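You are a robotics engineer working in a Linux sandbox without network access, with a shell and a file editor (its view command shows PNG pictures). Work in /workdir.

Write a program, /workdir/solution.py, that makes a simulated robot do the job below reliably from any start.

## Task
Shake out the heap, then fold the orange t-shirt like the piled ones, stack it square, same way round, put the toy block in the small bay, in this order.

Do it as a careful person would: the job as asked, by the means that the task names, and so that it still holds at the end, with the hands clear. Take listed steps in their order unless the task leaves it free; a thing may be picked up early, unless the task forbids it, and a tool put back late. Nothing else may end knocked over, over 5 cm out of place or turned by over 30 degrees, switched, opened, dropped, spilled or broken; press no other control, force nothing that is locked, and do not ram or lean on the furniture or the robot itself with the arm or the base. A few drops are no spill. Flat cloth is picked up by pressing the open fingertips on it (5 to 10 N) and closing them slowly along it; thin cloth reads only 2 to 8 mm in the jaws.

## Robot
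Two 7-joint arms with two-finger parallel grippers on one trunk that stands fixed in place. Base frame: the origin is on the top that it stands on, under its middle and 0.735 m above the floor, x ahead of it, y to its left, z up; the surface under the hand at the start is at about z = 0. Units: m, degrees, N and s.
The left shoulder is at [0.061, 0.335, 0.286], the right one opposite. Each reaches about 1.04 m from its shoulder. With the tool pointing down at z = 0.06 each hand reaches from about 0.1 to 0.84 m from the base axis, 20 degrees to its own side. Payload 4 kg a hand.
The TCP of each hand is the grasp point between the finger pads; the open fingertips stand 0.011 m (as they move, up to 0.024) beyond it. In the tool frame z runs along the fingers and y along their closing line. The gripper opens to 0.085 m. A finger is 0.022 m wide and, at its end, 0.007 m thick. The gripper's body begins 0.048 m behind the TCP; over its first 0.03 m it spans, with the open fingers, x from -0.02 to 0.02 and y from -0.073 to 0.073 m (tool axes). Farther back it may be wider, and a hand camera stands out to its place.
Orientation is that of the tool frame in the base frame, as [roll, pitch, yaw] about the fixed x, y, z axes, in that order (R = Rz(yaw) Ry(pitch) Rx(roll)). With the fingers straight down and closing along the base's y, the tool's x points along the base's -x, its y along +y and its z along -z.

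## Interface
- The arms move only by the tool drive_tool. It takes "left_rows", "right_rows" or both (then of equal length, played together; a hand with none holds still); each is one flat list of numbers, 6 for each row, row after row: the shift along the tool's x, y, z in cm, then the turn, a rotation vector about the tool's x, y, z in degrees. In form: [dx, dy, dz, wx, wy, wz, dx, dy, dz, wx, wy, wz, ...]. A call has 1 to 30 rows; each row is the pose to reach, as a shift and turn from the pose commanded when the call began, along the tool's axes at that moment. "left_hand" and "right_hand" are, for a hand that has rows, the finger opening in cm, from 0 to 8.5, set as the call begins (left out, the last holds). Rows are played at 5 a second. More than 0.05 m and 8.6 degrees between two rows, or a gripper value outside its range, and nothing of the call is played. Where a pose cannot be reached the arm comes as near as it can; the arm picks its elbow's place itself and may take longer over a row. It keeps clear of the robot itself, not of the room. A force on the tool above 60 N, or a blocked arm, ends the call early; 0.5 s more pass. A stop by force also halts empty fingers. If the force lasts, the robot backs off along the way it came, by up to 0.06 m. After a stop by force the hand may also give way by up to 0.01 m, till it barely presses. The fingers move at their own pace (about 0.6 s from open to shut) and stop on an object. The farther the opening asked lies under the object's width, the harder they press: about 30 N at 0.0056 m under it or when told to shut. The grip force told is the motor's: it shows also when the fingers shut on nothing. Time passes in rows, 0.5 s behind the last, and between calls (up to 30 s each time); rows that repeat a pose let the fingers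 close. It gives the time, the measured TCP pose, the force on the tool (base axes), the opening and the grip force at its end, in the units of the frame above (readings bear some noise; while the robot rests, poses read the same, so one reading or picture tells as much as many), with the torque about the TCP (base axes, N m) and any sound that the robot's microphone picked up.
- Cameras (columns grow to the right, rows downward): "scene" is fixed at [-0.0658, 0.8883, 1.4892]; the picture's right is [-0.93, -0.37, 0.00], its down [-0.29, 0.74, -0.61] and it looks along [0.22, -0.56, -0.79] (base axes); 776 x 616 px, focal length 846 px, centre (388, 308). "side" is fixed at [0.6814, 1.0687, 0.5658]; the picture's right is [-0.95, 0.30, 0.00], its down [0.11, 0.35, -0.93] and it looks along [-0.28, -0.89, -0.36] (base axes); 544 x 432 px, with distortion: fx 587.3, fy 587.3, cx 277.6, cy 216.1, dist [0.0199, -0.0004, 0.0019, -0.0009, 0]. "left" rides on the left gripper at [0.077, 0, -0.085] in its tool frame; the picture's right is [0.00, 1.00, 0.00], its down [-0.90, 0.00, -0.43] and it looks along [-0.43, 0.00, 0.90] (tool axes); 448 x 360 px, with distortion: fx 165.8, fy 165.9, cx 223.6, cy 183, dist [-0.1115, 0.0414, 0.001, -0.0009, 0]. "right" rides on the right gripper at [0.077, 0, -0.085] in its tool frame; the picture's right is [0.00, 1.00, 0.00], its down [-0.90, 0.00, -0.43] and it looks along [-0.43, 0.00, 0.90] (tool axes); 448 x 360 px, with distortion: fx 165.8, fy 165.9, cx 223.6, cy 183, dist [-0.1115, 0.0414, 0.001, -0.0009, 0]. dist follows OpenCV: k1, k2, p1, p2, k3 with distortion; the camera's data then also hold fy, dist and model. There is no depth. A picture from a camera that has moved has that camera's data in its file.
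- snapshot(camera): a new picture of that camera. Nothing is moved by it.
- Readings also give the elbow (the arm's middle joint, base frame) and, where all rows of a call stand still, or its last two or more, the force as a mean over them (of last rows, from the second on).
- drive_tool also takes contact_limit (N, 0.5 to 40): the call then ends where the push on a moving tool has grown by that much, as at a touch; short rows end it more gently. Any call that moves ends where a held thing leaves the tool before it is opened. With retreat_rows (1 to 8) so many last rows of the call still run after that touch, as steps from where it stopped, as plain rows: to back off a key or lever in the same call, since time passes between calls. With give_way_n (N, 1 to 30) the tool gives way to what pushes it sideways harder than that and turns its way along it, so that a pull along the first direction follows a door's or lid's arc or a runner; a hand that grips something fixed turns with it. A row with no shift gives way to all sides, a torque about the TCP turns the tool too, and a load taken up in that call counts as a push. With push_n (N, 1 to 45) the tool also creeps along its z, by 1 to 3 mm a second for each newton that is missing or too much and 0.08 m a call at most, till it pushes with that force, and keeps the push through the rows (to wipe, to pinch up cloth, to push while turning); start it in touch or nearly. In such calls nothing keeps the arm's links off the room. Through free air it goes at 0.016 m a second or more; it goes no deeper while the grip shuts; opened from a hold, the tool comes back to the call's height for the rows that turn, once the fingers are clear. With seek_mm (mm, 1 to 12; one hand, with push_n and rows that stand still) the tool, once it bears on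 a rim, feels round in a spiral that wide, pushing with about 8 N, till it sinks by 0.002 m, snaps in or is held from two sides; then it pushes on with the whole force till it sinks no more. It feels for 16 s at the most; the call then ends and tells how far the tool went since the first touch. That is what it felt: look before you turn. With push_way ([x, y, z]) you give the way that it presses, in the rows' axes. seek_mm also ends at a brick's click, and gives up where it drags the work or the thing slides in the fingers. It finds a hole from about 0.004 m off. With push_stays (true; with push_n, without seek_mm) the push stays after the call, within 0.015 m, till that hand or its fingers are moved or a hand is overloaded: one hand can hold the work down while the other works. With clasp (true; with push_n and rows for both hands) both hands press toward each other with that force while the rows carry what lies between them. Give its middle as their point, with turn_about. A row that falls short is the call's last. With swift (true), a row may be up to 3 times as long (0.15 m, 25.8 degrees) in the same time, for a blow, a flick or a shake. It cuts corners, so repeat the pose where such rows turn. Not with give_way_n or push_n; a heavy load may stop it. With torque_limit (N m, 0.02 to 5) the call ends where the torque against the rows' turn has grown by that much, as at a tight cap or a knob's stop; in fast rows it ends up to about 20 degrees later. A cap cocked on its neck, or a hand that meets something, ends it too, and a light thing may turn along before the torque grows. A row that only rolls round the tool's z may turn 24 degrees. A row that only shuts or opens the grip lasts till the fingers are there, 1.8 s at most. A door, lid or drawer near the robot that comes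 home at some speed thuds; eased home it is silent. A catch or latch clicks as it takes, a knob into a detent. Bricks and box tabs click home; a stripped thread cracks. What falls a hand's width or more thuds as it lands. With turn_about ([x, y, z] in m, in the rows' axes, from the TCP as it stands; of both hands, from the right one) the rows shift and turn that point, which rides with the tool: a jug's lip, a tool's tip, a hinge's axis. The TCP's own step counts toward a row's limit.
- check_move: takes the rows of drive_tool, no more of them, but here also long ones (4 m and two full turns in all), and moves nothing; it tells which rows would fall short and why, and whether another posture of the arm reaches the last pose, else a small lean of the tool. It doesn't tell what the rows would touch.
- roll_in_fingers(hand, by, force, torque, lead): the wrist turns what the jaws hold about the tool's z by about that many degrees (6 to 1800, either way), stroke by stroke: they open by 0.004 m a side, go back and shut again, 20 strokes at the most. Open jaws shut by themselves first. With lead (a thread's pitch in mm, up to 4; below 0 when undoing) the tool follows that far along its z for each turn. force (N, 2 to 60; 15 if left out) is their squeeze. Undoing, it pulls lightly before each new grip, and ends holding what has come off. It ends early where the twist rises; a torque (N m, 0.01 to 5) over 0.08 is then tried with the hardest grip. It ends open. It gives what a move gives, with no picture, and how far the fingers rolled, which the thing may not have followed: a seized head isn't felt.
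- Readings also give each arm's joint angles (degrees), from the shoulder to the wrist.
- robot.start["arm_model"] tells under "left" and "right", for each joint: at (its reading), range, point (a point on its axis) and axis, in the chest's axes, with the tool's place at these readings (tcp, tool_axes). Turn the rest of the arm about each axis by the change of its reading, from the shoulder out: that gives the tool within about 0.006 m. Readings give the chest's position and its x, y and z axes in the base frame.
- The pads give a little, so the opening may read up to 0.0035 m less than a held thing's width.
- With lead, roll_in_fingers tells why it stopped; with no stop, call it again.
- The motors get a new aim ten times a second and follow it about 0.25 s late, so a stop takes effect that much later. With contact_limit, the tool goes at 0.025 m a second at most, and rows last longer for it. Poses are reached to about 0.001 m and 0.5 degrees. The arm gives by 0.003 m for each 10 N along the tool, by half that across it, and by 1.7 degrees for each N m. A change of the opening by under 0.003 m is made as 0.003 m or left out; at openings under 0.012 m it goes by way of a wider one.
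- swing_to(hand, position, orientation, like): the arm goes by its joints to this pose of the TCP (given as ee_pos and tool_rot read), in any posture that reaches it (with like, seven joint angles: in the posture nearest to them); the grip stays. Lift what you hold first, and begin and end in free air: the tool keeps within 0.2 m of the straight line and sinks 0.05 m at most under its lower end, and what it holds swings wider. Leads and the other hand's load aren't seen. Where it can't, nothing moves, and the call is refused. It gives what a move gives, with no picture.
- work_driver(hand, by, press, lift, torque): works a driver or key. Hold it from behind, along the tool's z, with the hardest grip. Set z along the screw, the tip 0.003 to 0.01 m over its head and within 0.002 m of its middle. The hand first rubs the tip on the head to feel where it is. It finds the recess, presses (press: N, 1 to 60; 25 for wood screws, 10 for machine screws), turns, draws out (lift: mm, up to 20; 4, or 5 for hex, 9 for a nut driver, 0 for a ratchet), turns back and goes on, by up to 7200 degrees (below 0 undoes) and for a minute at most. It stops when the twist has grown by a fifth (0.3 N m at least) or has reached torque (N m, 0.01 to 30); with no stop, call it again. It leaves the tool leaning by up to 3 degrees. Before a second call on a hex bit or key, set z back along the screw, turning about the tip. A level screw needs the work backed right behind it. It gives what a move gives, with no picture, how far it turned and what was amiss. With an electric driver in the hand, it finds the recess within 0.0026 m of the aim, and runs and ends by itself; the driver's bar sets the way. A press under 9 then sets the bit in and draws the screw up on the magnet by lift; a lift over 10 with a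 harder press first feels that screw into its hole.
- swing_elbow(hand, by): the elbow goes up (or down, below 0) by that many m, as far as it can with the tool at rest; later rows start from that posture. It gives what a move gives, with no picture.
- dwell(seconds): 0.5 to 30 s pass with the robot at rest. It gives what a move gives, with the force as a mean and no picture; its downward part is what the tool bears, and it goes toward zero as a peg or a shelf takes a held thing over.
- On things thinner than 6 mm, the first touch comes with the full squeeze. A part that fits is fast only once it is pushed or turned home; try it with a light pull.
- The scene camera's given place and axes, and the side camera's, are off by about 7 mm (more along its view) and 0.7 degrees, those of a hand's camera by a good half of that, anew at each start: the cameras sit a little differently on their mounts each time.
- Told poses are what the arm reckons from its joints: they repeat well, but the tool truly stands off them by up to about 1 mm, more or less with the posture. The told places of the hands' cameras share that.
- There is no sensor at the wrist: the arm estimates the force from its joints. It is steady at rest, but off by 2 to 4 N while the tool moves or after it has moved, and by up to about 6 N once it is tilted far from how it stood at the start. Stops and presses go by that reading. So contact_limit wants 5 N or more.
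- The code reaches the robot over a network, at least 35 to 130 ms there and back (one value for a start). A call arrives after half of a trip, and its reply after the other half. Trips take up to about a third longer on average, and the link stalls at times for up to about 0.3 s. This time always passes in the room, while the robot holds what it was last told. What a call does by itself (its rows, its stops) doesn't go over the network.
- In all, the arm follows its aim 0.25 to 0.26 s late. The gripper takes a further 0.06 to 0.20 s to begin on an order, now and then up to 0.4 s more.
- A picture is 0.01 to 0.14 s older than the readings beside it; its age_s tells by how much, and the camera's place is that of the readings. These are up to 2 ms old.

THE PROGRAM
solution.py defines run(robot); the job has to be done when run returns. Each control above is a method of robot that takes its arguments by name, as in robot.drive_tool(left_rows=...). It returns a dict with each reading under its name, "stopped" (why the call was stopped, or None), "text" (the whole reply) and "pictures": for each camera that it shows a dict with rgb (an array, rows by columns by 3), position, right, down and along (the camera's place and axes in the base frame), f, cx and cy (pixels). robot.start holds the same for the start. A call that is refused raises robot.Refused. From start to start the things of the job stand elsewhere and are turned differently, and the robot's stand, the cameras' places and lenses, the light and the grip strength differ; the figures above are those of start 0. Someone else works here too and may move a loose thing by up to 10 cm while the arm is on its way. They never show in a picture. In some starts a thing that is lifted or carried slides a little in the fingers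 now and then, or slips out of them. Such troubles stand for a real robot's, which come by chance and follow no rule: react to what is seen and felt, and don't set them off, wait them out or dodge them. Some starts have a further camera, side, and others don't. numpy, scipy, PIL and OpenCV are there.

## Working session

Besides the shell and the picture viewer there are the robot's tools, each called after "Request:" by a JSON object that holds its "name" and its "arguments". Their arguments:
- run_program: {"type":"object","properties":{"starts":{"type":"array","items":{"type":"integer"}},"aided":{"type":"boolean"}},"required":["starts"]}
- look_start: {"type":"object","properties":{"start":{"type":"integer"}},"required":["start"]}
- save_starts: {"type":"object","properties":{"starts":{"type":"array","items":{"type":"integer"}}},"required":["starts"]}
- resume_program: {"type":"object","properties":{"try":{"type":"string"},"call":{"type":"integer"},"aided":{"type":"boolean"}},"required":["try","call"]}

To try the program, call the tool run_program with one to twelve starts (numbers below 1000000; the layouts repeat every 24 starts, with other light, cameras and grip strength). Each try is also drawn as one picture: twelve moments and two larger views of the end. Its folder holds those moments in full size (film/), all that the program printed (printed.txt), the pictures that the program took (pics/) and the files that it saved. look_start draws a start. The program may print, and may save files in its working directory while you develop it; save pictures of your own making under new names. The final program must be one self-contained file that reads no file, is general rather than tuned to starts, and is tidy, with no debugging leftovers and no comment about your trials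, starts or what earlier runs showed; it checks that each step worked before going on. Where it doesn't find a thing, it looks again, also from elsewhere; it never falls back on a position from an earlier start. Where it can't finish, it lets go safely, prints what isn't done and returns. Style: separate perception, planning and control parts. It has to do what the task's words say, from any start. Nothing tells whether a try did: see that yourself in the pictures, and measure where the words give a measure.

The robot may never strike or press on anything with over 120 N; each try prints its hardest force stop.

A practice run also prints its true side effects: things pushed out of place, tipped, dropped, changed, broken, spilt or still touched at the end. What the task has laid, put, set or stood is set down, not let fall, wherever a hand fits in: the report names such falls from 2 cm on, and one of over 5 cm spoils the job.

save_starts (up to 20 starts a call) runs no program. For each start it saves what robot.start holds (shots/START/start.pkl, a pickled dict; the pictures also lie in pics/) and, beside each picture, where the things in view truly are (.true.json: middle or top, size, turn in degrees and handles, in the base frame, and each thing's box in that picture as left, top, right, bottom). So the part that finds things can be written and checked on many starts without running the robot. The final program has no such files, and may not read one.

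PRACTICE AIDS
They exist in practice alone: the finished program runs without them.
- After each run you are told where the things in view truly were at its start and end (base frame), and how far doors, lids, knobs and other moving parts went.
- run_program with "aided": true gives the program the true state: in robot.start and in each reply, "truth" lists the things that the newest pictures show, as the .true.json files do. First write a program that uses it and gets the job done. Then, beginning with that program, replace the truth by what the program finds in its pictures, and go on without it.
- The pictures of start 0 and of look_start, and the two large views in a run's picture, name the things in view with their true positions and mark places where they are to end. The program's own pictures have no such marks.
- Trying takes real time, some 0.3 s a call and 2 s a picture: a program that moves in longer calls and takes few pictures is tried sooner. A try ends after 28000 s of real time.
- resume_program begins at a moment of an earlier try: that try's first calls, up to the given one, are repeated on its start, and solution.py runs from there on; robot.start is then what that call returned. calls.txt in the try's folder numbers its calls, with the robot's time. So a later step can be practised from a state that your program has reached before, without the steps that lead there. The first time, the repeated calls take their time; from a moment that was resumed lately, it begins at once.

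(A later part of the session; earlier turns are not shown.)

```bash
cd /workdir && ls && wc -l src/*.py && cat exp/vary30.py && cat build.sh && cat exp/dbg.py
```

```text
build.sh
exp
out
pics
runs
shots
solution.py
src
src_009
src_010
src_014
src_017
src_018
src_019
src_022
src_023
src_024
src_026
src_027
src_028
start0
tools
   70 src/a_head.py
  399 src/b_see.py
  503 src/c_plan.py
  193 src/d_ctl.py
  251 src/e_job.py
 1416 total

def VARY(k):
    global DEEPER
    DEEPER, TUNE['flap'][1]['right'] = [(0, 0.009), (-0.001, 0.013)][k % 2]
_oc = open_collar
def open_collar(*a):
    choices = _oc(*a)
    for beats in choices:
        for b in beats[3:5]: b.ways['right'] = b.ways['right']._replace(z=b.ways['right'].z - DEEPER)
    return choices
#!/bin/bash
cd /workdir; cat src/a_head.py src/b_see.py src/c_plan.py src/d_ctl.py src/e_job.py "$@" > solution.py

# ================= practice wrapper (not part of the final program)
import os, re, pickle, time, traceback
_log = open('log.txt', 'w')
def log(*a):
    _log.write(' '.join(str(x) for x in a) + '\n'); _log.flush()
np.set_printoptions(precision=3, suppress=True, linewidth=200)

class Tap:
    def __init__(s, robot):
        s.r = robot; s.start = robot.start; s.Refused = robot.Refused; s.tag = 'x'; s.truth = {}; s.n = 0; s.note(robot.start); s.used = {}
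    def note(s, r):
        t = r.get('truth') or []
        for th in (t.get('things', t) if isinstance(t, dict) else t):
            old = s.truth.get(th['name']); s.truth[th['name']] = th
            if old and 'centre' in th and 'orange' not in th['name'] and np.abs(np.subtract(old['centre'], th['centre'])).max() > 0.003: log('  MOVED', th['name'], old['centre'], th['centre'], th.get('yaw'), th.get('tilt'))
            if 'orange' in th['name'] and (not old or old['centre'] != th['centre']): log('  truth', th['centre'], th['own_corners'], th['neck'], th['lies_open'], th['top_z'], th.get('corners'))
    def snapshot(s, camera):
        r = s.r.snapshot(camera=camera); s.n += 1; s.note(r); key = (s.tag, camera); s.used[key] = k = s.used.get(key, -1) + 1
        name = '%s%s_%s' % (s.tag, 'abcdefghijklmnopqrstuvwxyz'[k % 26] if k else '', camera); log('   #%d snap' % s.n, name)
        pickle.dump(r['pictures'][camera], open(name + '.pkl', 'wb')); return r
    def __getattr__(s, name):
        def call(**k):
            t = time.time()
            try: r = getattr(s.r, name)(**k)
            except s.Refused as e: log('   REFUSED', name, {a: b for a, b in k.items() if 'rows' not in a}, str(e)[:300]); raise
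            s.n += 1
            log('   #%d' % s.n, name, len(k.get('left_rows', [])) // 6, {a: (round(b, 3) if isinstance(b, float) else b) for a, b in k.items() if 'rows' not in a}, 't', r.get('time_s'), 'real %.0f' % (time.time() - t), r.get('stopped'))
            if 'left_ee_pos' in r:
                for h in HANDS: log('     ', h[0], r[h + '_ee_pos'], r[h + '_contact_force'], 'w', r[h + '_grip_width'], r[h + '_gripper_force'], np.round(r[h + '_joint angles']).astype(int))
            if name == 'check_move': log('      check', r['text'][:200].replace('\n', ' ')); return r
            extra = [l for l in r['text'].split('\n') if l and not l.startswith(('left_', 'right_', 'time_s', 'chest')) and 'joints allow' not in l]
            if extra: log('      !', extra)
            return r
        return call

def F(f): return 'None' if f is None else '%s %.1f' % (f.origin, f.heading) + (' %.3f x %.3f' % (f.length, f.width) if hasattr(f, 'length') else '')

def explain(room, motion):
    g = globals(); real = g['penalty']; out = []
    names = 'far near j6 j7 az j2 straight flip shelf back side table pole fixed'.split()
    for k, b in enumerate(motion):
        B = {}; row = []
        for h in HANDS:
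            got = []; g['penalty'] = lambda x: (got.append(float(np.max(x))), real(x))[1]
            B[h] = room.posture(h, b.ways[h][None])[0][0]; g['penalty'] = real
            row += ['%s.%s %.3f' % (h[0], n, v) for n, v in zip(names, got) if v > 0.008]
        d = np.linalg.norm(B['left'][:, None] - B['right'], axis=2) - RADII[:, None] - RADII
        if d.min() < 0.012: row.append('pair%s %.3f' % (list(map(int, np.unravel_index(d.argmin(), d.shape))), d.min()))
        if row: out.append('%d%s:' % (k, '*' if b.grip == 0 else '') + ' '.join(row))
    if out: log('     ?', ' | '.join(out))

_plan_motions, _run, TAP = plan_motions, run, None
def plan_motions(room, choices, start, reluctance):
    motions = _plan_motions(room, choices, start, reluctance); log(TAP.tag, 'strain 0', 'choices', len(choices), 'clear', len(motions)); return motions
_play = Arms.play
def play(arms, motion, elbows_up=True):
    if JOB and JOB[0].room: explain(JOB[0].room, motion)
    for h in HANDS: log('    ', h[0], ' '.join('%d:%d,%d' % (b.ways[h][3], *np.rint(b.ways[h][4:])) + ('*' if b.grip == 0 else '') for b in motion))
    log('     elbows_up', elbows_up, 'alone' if len({b.hands for b in motion if b.grip is not None}) > 1 and TAP.tag == 'side' else ''); return _play(arms, motion, elbows_up)
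Arms.play = play
JOB = []; _init = Job.__init__
def init(job, robot): _init(job, robot); JOB[:] = [job]
Job.__init__ = init

TAGS = dict(survey='sv', spread='spread', is_spread='s1', fold_side='side', is_narrow='s3', fold_in_half='half', is_halved='s4',
            stack='stack', is_stacked='s5', put_block_away='block', is_tidy='s6')
def traced(name):
    inner = getattr(Job, name)
    def outer(job, *a):
        outer_tag = TAP.tag; TAP.tag = TAGS[name]; t0 = time.process_time()
        try: r = inner(job, *a)
        except Setback as e: log('SETBACK', name, e); raise
        T = TAP.truth; note = ''
        if name == 'survey':
            note = ['cal', *(1000 * job.arms.offsets[h] for h in HANDS), 'wall', F(job.room.wall), 'side %.3f' % (job.room.wall.at(0, job.room.side_wall)[1]), 'block', F(job.block), 'pile', F(job.pile), 'tray', F(job.tray), 'laid', F(job.laid)]
        if name == 'is_spread' and job.shirt: s = job.shirt; note = [F(s.frame), 'w %.3f len %.3f' % (s.width, s.length), 'twist %.0f' % wrap(s.frame.heading - job.sleeves.frame.heading), job.sleeves.apart, job.sleeves.shoulders_out, s.frame.local(list(job.sleeves.tips.values())).ravel()]
        if name == 'is_narrow': note = [job.shirt.cuff(1), job.shirt.cuff(-1), 'hem %.3f %.3f' % (job.shirt.side(1, -.025), job.shirt.side(-1, -.025))]
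        if name in ('is_halved', 'is_stacked') and job.folded and (name == 'is_halved' or job.on_pile):
            loc = job.folded.local; b = job.folded.frame; note = [F(b), 'all', np.ptp(loc, axis=0), 'widths', np.array([np.ptp(loc[abs(loc[:, 0] - a * b.length) < 0.005, 1]) if (abs(loc[:, 0] - a * b.length) < 0.005).any() else 0 for a in np.linspace(-0.42, 0.42, 6)])]
            if name == 'is_stacked': note += ['off', job.pile.local(b.origin), '%.1f' % wrap(b.heading - job.pile.heading)]
        if name == 'stack' and 'folded teal t-shirt' not in T: note = ['pile true', F(job.pile)]
        if name == 'put_block_away': note = [F(job.block), job.in_bay]
        if name in ('survey', 'stack') and 'folded teal t-shirt' in T:
            t = T['folded teal t-shirt']; P = Frame(t['centre'], t['yaw'] + 90); note = list(note) + ['pile true', F(P), 'pile err', P.local(job.pile.origin), '%.1f' % wrap(job.pile.heading - P.heading), 'bay err', job.bay().origin - T['small bay']['top'][:2]]
        log('=', name, r, *note, 'cpu %.1f' % (time.process_time() - t0)); TAP.tag = outer_tag; return r
    setattr(Job, name, outer)
for _name in TAGS: traced(_name)

def named(name, tag):
    inner = globals()[name]
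    def outer(*a):
        if TAP.tag == 'spread': TAP.tag = tag
        return inner(*a)
    globals()[name] = outer
for _n, _t in (('shake_out', 'heap'), ('open_collar', 'flap'), ('close_collar', 'close'), ('shake_again', 'again')): named(_n, _t)

_drive = Arms.drive
def drive(arms, paths, **o):
    n = _drive(arms, paths, **o); log('      off', *(np.round(1000 * (arms.measured(h)[0] - arms.aim[h][0]), 1) for h in HANDS), *(['BALK', n, len(paths)] if n < len(paths) else [])); return n
Arms.drive = drive

_stays = Job.block_stays
def stays(job, view, leeway):
    before = job.block; r = _stays(job, view, leeway); t = TAP.truth.get('toy block', {})
    log('= stays', r, F(before), '->', F(job.block), 'true', t.get('centre'), t.get('yaw')); return r
Job.block_stays = stays

def run(robot):
    global TAP
    m = re.search(r'start(\d+)', os.getcwd()); number = int(m.group(1)) if m else 0
    TAP = Tap(robot); VARY(number // 24 % 12); log('tune', TUNE)
    try: _run(TAP)
    except Exception: log('CRASH', traceback.format_exc()); print('crash')
```

```bash
cd /workdir && cat src/a_head.py src/b_see.py
```

```text
"""Shake out a t-shirt, fold it, stack it on the pile and put the toy block away.

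Parts: geometry, perception (pictures -> places), planning (places -> hand paths),
control (paths -> robot calls) and the job itself. Units are m and degrees.
"""
import contextlib
import itertools
import math
from collections import namedtuple

import cv2
import numpy as np
from scipy.spatial.transform import Rotation

HANDS = ("left", "right")
SIDE = {"left": 1, "right": -1}


class Setback(Exception):
    """A step did not work."""


# ---------------------------------------------------------------- geometry

def unit(heading):
    return np.array([math.cos(math.radians(heading)), math.sin(math.radians(heading))])


def heading_of(vector):
    return math.degrees(math.atan2(vector[1], vector[0]))


def wrap(angle):
    return (angle + 180) % 360 - 180


class Frame:
    """A place on the table with a heading: 'ahead' runs along it, 'left' across it."""

    def __init__(self, origin, heading):
        self.origin, self.heading = np.array(origin[:2], float), heading
        self.axes = np.array([unit(heading), unit(heading + 90)])

    def at(self, ahead, left=0.0):
        return self.origin + ahead * self.axes[0] + left * self.axes[1]

    def local(self, points):
        return (np.asarray(points)[..., :2] - self.origin) @ self.axes.T


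class Box(Frame):
    """A rectangle about its middle, 'length' along the heading."""

    def __init__(self, origin, heading, length, width):
        super().__init__(origin, heading)
        self.length, self.width = length, width

    def corners(self):
        return np.array([self.at(a * self.length / 2, b * self.width / 2)
                         for a, b in ((1, 1), (1, -1), (-1, -1), (-1, 1))])

    def contains(self, points, margin=0.0):
        return (abs(self.local(points)) < (self.length / 2 + margin, self.width / 2 + margin)).all(-1)

    def facing(self, heading):
        """The same rectangle, described from the side nearest to this heading."""
        quarters = round(wrap(heading - self.heading) / 90)
        size = (self.width, self.length) if quarters % 2 else (self.length, self.width)
        return Box(self.origin, wrap(self.heading + 90 * quarters), *size)


# -------------------------------------------------------------- perception

# Colours as ranges of log(red/green) and log(green/blue), with the table top as white.
ORANGE = ((0.36, 1.4), (0.36, 1.4))
TEAL = ((-0.9, -0.36), (-0.06, 0.14))
TRAY_WOOD = ((0.04, 0.24), (0.13, 0.45))
BLOCK_WOOD = ((0.12, 1.5), (0.14, 0.6))
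TABLE_GREY = ((-0.07, 0.07), (-0.08, 0.09))
PACKETS = (((0.6, 1.4), (-0.1, 0.25)), ((0.03, 0.27), (0.58, 1.3)),
           ((-0.8, -0.35), (0.2, 0.45)), ((-0.6, -0.25), (-0.5, -0.25)))
LETTER_RED = 0.29

PILE_TOP, TRAY_RIM, BLOCK_SIZE, PACKET_MIDDLE = 0.047, 0.018, 0.04, 0.03
BODY_WIDTH, SHOULDER_GRIP = 0.315, 0.11


class View:
    """One picture, balanced to the table's white, to be read at points of the base frame."""

    def __init__(self, picture, opening=None, offset=(0, 0, 0)):
        self.camera, self.on_hand = picture, opening is not None
        self.axes = np.array([picture[name] for name in ("right", "down", "along")], float)
        self.position = picture["position"] + offset @ self.axes
        image = cv2.GaussianBlur(picture["rgb"].astype(np.float32), (0, 0), 0.7) + 4
        self.clear = np.ones(image.shape[:2], np.float32)
        if opening is not None:
            row, column = np.indices(self.clear.shape)
            below = row - picture["cy"] - 5
            self.clear[(below > 0) & (abs(column - picture["cx"]) < 22 + 700 * opening + 1.25 * below)] = 0
        pixels = image[self.clear > 0][::7]
        light = pixels.mean(1)
        pale = (np.ptp(pixels, axis=1) < 0.3 * pixels.max(1)) & (light > np.percentile(light, 45))
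        self.image = image / np.median(pixels[pale] if pale.any() else pixels, axis=0)

    def project(self, points):
        camera, rays = self.camera, (points - self.position) @ self.axes.T
        depth = np.maximum(rays[..., 2], 1e-3)
        x, y = rays[..., 0] / depth, rays[..., 1] / depth
        k1, k2, p1, p2, k3 = camera.get("dist", np.zeros(5))
        r2 = np.minimum(x * x + y * y, 25)
        gain = 1 + r2 * (k1 + r2 * (k2 + r2 * k3))
        x, y = (x * gain + 2 * p1 * x * y + p2 * (r2 + 2 * x * x),
                y * gain + 2 * p2 * x * y + p1 * (r2 + 2 * y * y))
        return (np.clip(camera["cx"] + camera["f"] * x, -9, 9999).astype(np.float32),
                np.clip(camera["cy"] + camera.get("fy", camera["f"]) * y, -9, 9999).astype(np.float32))


def mount_offset(view, tcp, tool):
    """How far a hand's camera sits off its told place, in its own axes, judged by the wide open fingers."""
    face, inside, end = 0.0128, 0.0425, -0.0277
    along, across = end + np.linspace(0.0012, 0.028, 9), inside + np.array([0.001, 0.003, 0.005])
    light = list(itertools.product([face], across, along))
    dark = [*itertools.product(face - np.array([0.0015, 0.005]), [inside], along),
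            *itertools.product([face], across, (end - 0.001, end - 0.003))]
    marks = np.vstack([np.multiply(light + dark, (1, sign, 1)) for sign in (1, -1)])
    pattern = np.tile([1] * len(light) + [-1] * len(dark), 2)
    pattern = (pattern - pattern.mean()) / pattern.std()
    grey, offset = np.log(view.image.mean(2)), np.zeros(3)
    for step, count in ((0.0015, 10), (0.0003, 6)):
        offsets = offset + step * np.array(list(itertools.product(range(-count, count + 1), repeat=3)))
        seen = cv2.remap(grey, *view.project(tcp + (marks - offsets[:, None]) @ tool.T), cv2.INTER_LINEAR)
        match = (seen * pattern).mean(1) / (seen.std(1) + 0.02)
        offset = offsets[match.argmax()]
    return view.axes @ tool @ offset * (match.max() > 0.7)


class Grid:
    """Square cells over a box on the table; rows run ahead and columns to the left."""

    def __init__(self, box, cell):
        self.box, self.cell = box, cell
        ahead, left = np.meshgrid(np.arange(-box.length / 2, box.length / 2, cell),
                                  np.arange(-box.width / 2, box.width / 2, cell), indexing="ij")
        self.points = box.origin + np.dstack([ahead, left]) @ box.axes

    def index(self, points):
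        cells = (self.box.local(points) + (self.box.length / 2, self.box.width / 2)) / self.cell
        cells = np.clip(np.rint(cells).astype(int), 0, np.array(self.points.shape[:2]) - 1)
        return cells[..., 0], cells[..., 1]

    def disc(self, radius):
        size = 2 * round(radius / self.cell) + 1
        return cv2.getStructuringElement(cv2.MORPH_ELLIPSE, (size, size))

    def morph(self, mask, operation, radius):
        return cv2.morphologyEx(mask.astype(np.uint8), operation, self.disc(radius)) > 0

    def around(self, mask, width):
        return self.morph(mask, cv2.MORPH_DILATE, width) & ~self.morph(mask, cv2.MORPH_DILATE, 0.012)

    def blobs(self, mask, smallest, largest=10.0):
        """The connected parts of a mask with an area in this range, the largest first."""
        count, labels, stats, _ = cv2.connectedComponentsWithStats(mask.astype(np.uint8))
        areas = stats[:, cv2.CC_STAT_AREA] * self.cell ** 2
        return [labels == k for k in sorted(range(1, count), key=lambda k: -areas[k])
                if smallest <= areas[k] <= largest]

    def outline(self, mask):
        contours, _ = cv2.findContours(mask.astype(np.uint8), cv2.RETR_EXTERNAL, cv2.CHAIN_APPROX_NONE)
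        cells = max(contours, key=len)[:, 0]
        return self.points[cells[:, 1], cells[:, 0]]


class Plan:
    """What a view shows of a level plane, seen from straight above."""

    def __init__(self, view, grid, height):
        u, v = view.project(np.dstack([grid.points, np.full(grid.points.shape[:2], height)]))
        self.seen = cv2.remap(view.clear, u, v, cv2.INTER_LINEAR) > 0.99
        colour = np.log(cv2.remap(view.image, u, v, cv2.INTER_LINEAR, borderValue=(1, 1, 1)))
        self.red, self.yellow = colour[..., 0] - colour[..., 1], colour[..., 1] - colour[..., 2]
        self.light = np.exp(colour.max(2))

    def coloured(self, colour):
        (red_low, red_high), (yellow_low, yellow_high) = colour
        return ((self.red > red_low) & (self.red < red_high)
                & (self.yellow > yellow_low) & (self.yellow < yellow_high) & (self.light > 0.1))

    def bare(self):
        return self.coloured(TABLE_GREY) & (self.light > 0.42)


TABLE_GRID = Grid(Box((0.45, 0), 0, 1.2, 1.9), 0.004)


def agreed(plans, masks):
    """The cells that are set in every plan that sees them: tall things lose their smear."""
    seen = np.any([plan.seen for plan in plans], axis=0)
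    return seen & np.all([mask | ~plan.seen for plan, mask in zip(plans, masks)], axis=0)


def bounding_box(points):
    middle, size, angle = cv2.minAreaRect(points.astype(np.float32))
    return Box(middle, angle, *size)


def edge(points, frame, start, end):
    """The line (offset, slope) that bounds the points ahead of the frame, over a stretch across it."""
    ahead, left = frame.local(points).T
    stations = np.linspace(start, end, 13)
    near = [ahead[abs(left - station) < 0.004] for station in stations]
    if sum(len(part) > 0 for part in near) < 7:
        raise Setback("an edge is not in sight")
    across, reach = np.array([(station, part.max()) for station, part in zip(stations, near) if len(part)]).T
    first, second = np.triu_indices(len(across), 3)
    slope = np.median((reach[second] - reach[first]) / (across[second] - across[first]))
    return np.median(reach - slope * across), slope


def fitted_box(points, heading):
    """The rectangle through the middle stretches of an outline's four sides."""
    box = bounding_box(points).facing(heading)
    for _ in range(2):
        spans = (0.36 * box.width, 0.36 * box.length) * 2
        sides = [edge(points, Frame(box.origin, box.heading + 90 * k), -span, span) for k, span in enumerate(spans)]
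        (front, left, back, right), slopes = np.array(sides).T
        turn = math.degrees(math.atan(np.average(slopes, weights=np.square(spans))))
        box = Box(box.at((front - back) / 2, (left - right) / 2), box.heading - turn, front + back, left + right)
    return box


def find_back_wall(views):
    """The row of packets along the back wall, as a frame that faces the wall."""
    spots = []
    for view in views:
        plan = Plan(view, TABLE_GRID, PACKET_MIDDLE)
        for colour in PACKETS:
            mask = TABLE_GRID.morph(plan.coloured(colour) & (plan.light > 0.3), cv2.MORPH_OPEN, 0.008)
            spots += [TABLE_GRID.points[blob].mean(0) for blob in TABLE_GRID.blobs(mask, 0.0009, 0.009)]
    spots = np.array([spot for spot in spots if spot[0] > 0.25])
    best = spots[:0]
    for one, other in itertools.combinations(spots, 2):
        if np.linalg.norm(one - other) > 0.15:
            row = spots[abs(Frame(one, heading_of(other - one)).local(spots)[:, 1]) < 0.02]
            best = max(best, row, key=len)
    if len(best) < 3:
        return None
    normal = np.linalg.svd(best - best.mean(0))[2][1]
    return Frame(best.mean(0), heading_of(normal * np.sign(normal @ best.mean(0))))


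def spot(views, colour, ground):
    """Roughly where cloth of this colour lies on that ground, even if it is partly hidden."""
    spots = []
    for view in views:
        plan = Plan(view, TABLE_GRID, 0.04)
        for blob in TABLE_GRID.blobs(TABLE_GRID.morph(plan.coloured(colour) & plan.seen, cv2.MORPH_OPEN, 0.008), 0.004):
            share = plan.coloured(ground)[TABLE_GRID.around(blob, 0.06) & plan.seen].mean()
            if share > 0.2:
                spots.append((share * blob.sum(), TABLE_GRID.points[blob].mean(0)))
    return max(spots, key=lambda item: item[0])[1] if spots else None


def find_cloth(views, grid, height):
    """The cells that the orange shirt covers."""
    plans = [Plan(view, grid, height) for view in views]
    mask = grid.morph(agreed(plans, [plan.coloured(ORANGE) for plan in plans]), cv2.MORPH_CLOSE, 0.004)
    blobs = grid.blobs(mask, 0.012)
    return blobs[0] if blobs else None


def collar_strength(view, box, height):
    """How much seam shows in the middle of the box's front end."""
    grid = Grid(Box(box.at(box.length / 2 - 0.045), box.heading, 0.05, 0.09), 0.002)
    light = np.log(Plan(view, grid, height).light)
    return np.abs(cv2.GaussianBlur(light, (0, 0), 1) - cv2.GaussianBlur(light, (0, 0), 4)).mean()


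def find_pile(view):
    """The top shirt of the pile, heading for its collar, if the view shows all of it."""
    plan = Plan(view, TABLE_GRID, PILE_TOP)
    for blob in TABLE_GRID.blobs(plan.coloured(TEAL) & plan.seen, 0.02, 0.07):
        rim = TABLE_GRID.morph(blob, cv2.MORPH_DILATE, 0.036) & ~blob
        if plan.seen[rim].all() and plan.coloured(TRAY_WOOD)[rim].mean() > 0.2:
            grid = Grid(Box(TABLE_GRID.points[blob].mean(0), 0, 0.4, 0.4), 0.002)
            points = grid.outline(grid.blobs(Plan(view, grid, PILE_TOP - 0.008).coloured(TEAL), 0)[0])
            rough = bounding_box(points)
            pile = fitted_box(points, rough.heading + (0 if rough.length > rough.width else 90))
            return max(pile, pile.facing(pile.heading + 180), key=lambda box: collar_strength(view, box, PILE_TOP))
    return None


def find_tray(view, pile):
    """The tray that the pile lies in, heading for its small bay."""
    grid = Grid(Box(pile.origin, pile.heading, 0.56, 0.4), 0.002)
    plan = Plan(view, grid, TRAY_RIM)
    mask = grid.morph(plan.coloured(TRAY_WOOD) | plan.coloured(TEAL) | plan.coloured(ORANGE), cv2.MORPH_CLOSE, 0.012)
    blobs = grid.blobs(grid.morph(mask, cv2.MORPH_OPEN, 0.01), 0.05)
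    if not blobs:
        raise Setback("the tray is not in sight")
    tray = fitted_box(grid.outline(blobs[0]), pile.heading)
    return tray.facing(heading_of(tray.origin - pile.origin))


def block_colour(view, grid, height, tray):
    """The cells that show the block's wood, leaving out those in line with the tray."""
    plan = Plan(view, grid, height)
    mask = plan.coloured(BLOCK_WOOD) & plan.seen
    if tray:
        eye, above = view.position[:2], view.position[2]
        mask &= ~tray.contains(eye + (grid.points - eye) * (above - TRAY_RIM) / (above - height), 0.005)
    return plan, mask


def find_block(views, wall, tray):
    """The toy block on the bare table, from the view that looks down on it most steeply."""
    found = []
    for view in views:
        plan, mask = block_colour(view, TABLE_GRID, BLOCK_SIZE, tray)
        for blob in TABLE_GRID.blobs(TABLE_GRID.morph(mask, cv2.MORPH_OPEN, 0.008), 0.0009, 0.005):
            middle = TABLE_GRID.points[blob].mean(0)
            lettered = np.percentile(plan.red[blob], 90) > LETTER_RED
            alone = plan.bare()[TABLE_GRID.around(blob, 0.03)].mean() > (0.4 if tray else 0.55)
            if lettered and alone and wall.local(middle)[0] < -0.08:
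                offset = view.position[:2] - middle
                found.append((np.linalg.norm(offset) / view.position[2], view, middle))
    if not found:
        return None
    _, view, middle = min(found, key=lambda item: item[0])
    grid = Grid(Box(middle, 0, 0.14, 0.14), 0.001)
    (_, top), (low, foot) = (block_colour(view, grid, height, tray) for height in (BLOCK_SIZE, 0.004))
    mask = grid.morph(top & (foot | ~low.seen), cv2.MORPH_CLOSE, 0.003)
    blobs = grid.blobs(grid.morph(mask, cv2.MORPH_OPEN, 0.003), 0.0005)
    return bounding_box(grid.outline(blobs[0])) if blobs else None


def block_is_in(view, bay):
    grid = Grid(Box(bay.origin, bay.heading, 0.044, 0.21), 0.002)
    plan = Plan(view, grid, BLOCK_SIZE)
    return ((plan.red > LETTER_RED) & plan.seen).sum() * grid.cell ** 2 > 0.00025


def free_room(views, cloth, solids):
    """For each cell of the table, how far it is to the nearest thing that is not the shirt."""
    plans = [Plan(view, TABLE_GRID, 0.0) for view in views]
    taken = agreed(plans, [~plan.bare() & ~plan.coloured(ORANGE) for plan in plans])
    taken &= ~TABLE_GRID.morph(cloth, cv2.MORPH_DILATE, 0.03)
    taken = TABLE_GRID.morph(taken, cv2.MORPH_OPEN, 0.008)
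    for box in solids:
        taken |= box.contains(TABLE_GRID.points)
    return cv2.distanceTransform((~taken).astype(np.uint8), cv2.DIST_L2, 5) * TABLE_GRID.cell


def cloth_outline(views, near, height):
    grid = Grid(Box(near, 0, 0.84, 0.84), 0.002)
    mask = find_cloth(views, grid, height)
    if mask is None:
        raise Setback("the shirt is not in sight")
    return grid.outline(mask)


def tip_of(outline, heading, near=None):
    """The point of an outline, or of its part near a place, that sticks out farthest along a heading."""
    points = outline if near is None else outline[np.linalg.norm(outline - near, axis=1) < 0.03]
    if not len(points):
        raise Setback("a sleeve is not where it was")
    reach = points @ unit(heading)
    return points[reach > reach.max() - 0.003].mean(0)


def find_sleeves(views, near, heading):
    """The two corners that stick out of the heap farthest from each other, each seen from its own side."""
    hull = cv2.convexHull(cloth_outline(views.values(), near, 0.005).astype(np.float32))[:, 0]
    spans = np.linalg.norm(hull[:, None] - hull, axis=2)
    left = max(np.unravel_index(spans.argmax(), spans.shape), key=lambda k: hull[k] @ unit(heading + 90))
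    far = hull[spans[left] > spans.max() - 0.015]
    across = heading_of(hull[left] - far.mean(0))
    corners = {"left": (across, hull[left]), "right": (across + 153, far[(far @ unit(across + 90)).argmax()])}
    tips = {}
    for hand, (outward, corner) in corners.items():
        in_sight = Plan(views[hand], Grid(Box(corner, 0, 0.06, 0.06), 0.01), 0.0).seen.all()
        tips[hand] = tip_of(cloth_outline([views[hand]] if in_sight else views.values(), near, 0.003), outward, corner)
    return tips


def flap_edge(view, crease, left):
    """Where the shoulder seam of a flap that lies folded over a crease shows as a dark line, if it does."""
    grid = Grid(Box(crease.at(0.09, left), crease.heading, 0.2, 0.07), 0.001)
    light = np.log(Plan(view, grid, 0.005).light)
    dark = np.clip(cv2.GaussianBlur(light, (0, 0), 6) - cv2.GaussianBlur(light, (0, 0), 1.2), -0.06, 0.06)
    depth, slope, across = np.meshgrid(np.arange(0.055, 0.13, 0.001), np.arange(0.15, 0.75, 0.05),
                                       np.linspace(-0.03, 0.03, 31), indexing="ij")
    lines = crease.origin + np.stack([depth - slope * across * np.sign(left), left + across], -1) @ crease.axes
    darkness = dark[grid.index(lines)].mean(2).max(1)
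    return crease.at(depth[darkness.argmax(), 0, 0], left) if darkness.max() > 0.03 else None


def find_seams(views, crease):
    """Both shoulder seams of a shirt whose top lies folded over a crease, if both show."""
    seams = {hand: flap_edge(views[hand], crease, 0.01 + SHOULDER_GRIP * SIDE[hand]) for hand in HANDS}
    return None if any(seam is None for seam in seams.values()) else seams


class Shape:
    """An outline, measured in a frame."""

    def __init__(self, outline, frame):
        self.frame, self.local = frame, frame.local(outline)

    def reach(self, axis, sign, station):
        near = self.local[abs(self.local[:, 1 - axis] - station) < 0.006, axis] * sign
        if not len(near):
            raise Setback("the shirt is out of shape")
        return sign * near.max()

    def back(self, left):
        """Where the outline's back end is, at a place across it."""
        return self.reach(0, -1, left)

    def side(self, sign, ahead):
        """Where the outline's left (+1) or right (-1) side is, at a place along it."""
        return self.reach(1, sign, ahead)

    def hem_corner(self, sign):
        return np.array([-0.022, self.side(sign, -0.025)])

    def cuff(self, sign):
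        """The outer end of a sleeve."""
        upper = self.local[self.local[:, 0] < self.local[:, 0].min() + 0.2]
        reach = upper[:, 1] * sign
        return np.array([upper[reach > reach.max() - 0.015, 0].mean(), sign * reach.max()])


class Sleeves(Shape):
    """A shirt that has been laid down, however well. Its frame stands between the cuffs and heads for the hem."""

    def __init__(self, outline, heading):
        self.tips = {hand: tip_of(outline, heading + 110 * SIDE[hand]) for hand in HANDS}
        across = self.tips["left"] - self.tips["right"]
        super().__init__(outline, Frame(self.tips["right"] + across / 2, heading_of(across) - 90))
        self.apart = np.linalg.norm(across) > 0.33 and abs(wrap(self.frame.heading - heading)) < 35
        body = self.local[abs(self.local[:, 1]) < 0.12, 0]
        self.shoulders_out = body.min() < -0.05 and body.max() > 0.18


class Spread(Shape):
    """A shirt that lies spread out. Its frame stands mid-hem and heads from the collar to the hem."""

    def __init__(self, outline, heading):
        reach = Frame((0, 0), heading).local(outline)
        lower = reach[reach[:, 0] > reach[:, 0].max() - 0.15, 1]
        frame = Frame(Frame((0, 0), heading).at(reach[:, 0].max(), (lower.min() + lower.max()) / 2), heading)
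        for _ in range(3):
            hem, hem_slope = edge(outline, frame, -0.11, 0.11)
            left, left_slope = edge(outline, Frame(frame.origin, frame.heading + 90), 0.04, 0.16)
            right, right_slope = edge(outline, Frame(frame.origin, frame.heading - 90), -0.16, -0.04)
            left, right = left + 0.1 * left_slope, right - 0.1 * right_slope
            turn = math.degrees(math.atan((2 * hem_slope + left_slope + right_slope) / 4))
            frame = Frame(frame.at(hem, (left - right) / 2), frame.heading - turn)
        super().__init__(outline, frame)
        self.width = left + right
        self.length, slope = edge(outline, Frame(frame.origin, frame.heading + 180), -0.11, 0.11)
        self.top = Frame(frame.at(-self.length), frame.heading - math.degrees(math.atan(slope)))

    def is_even(self, sleeves, length):
        """Whether the body has its full width and at least this length, and lies square to the sleeves."""
        return (abs(self.width - BODY_WIDTH) < 0.03 and self.length > length
                and abs(wrap(self.frame.heading - sleeves.frame.heading)) < 12)
```

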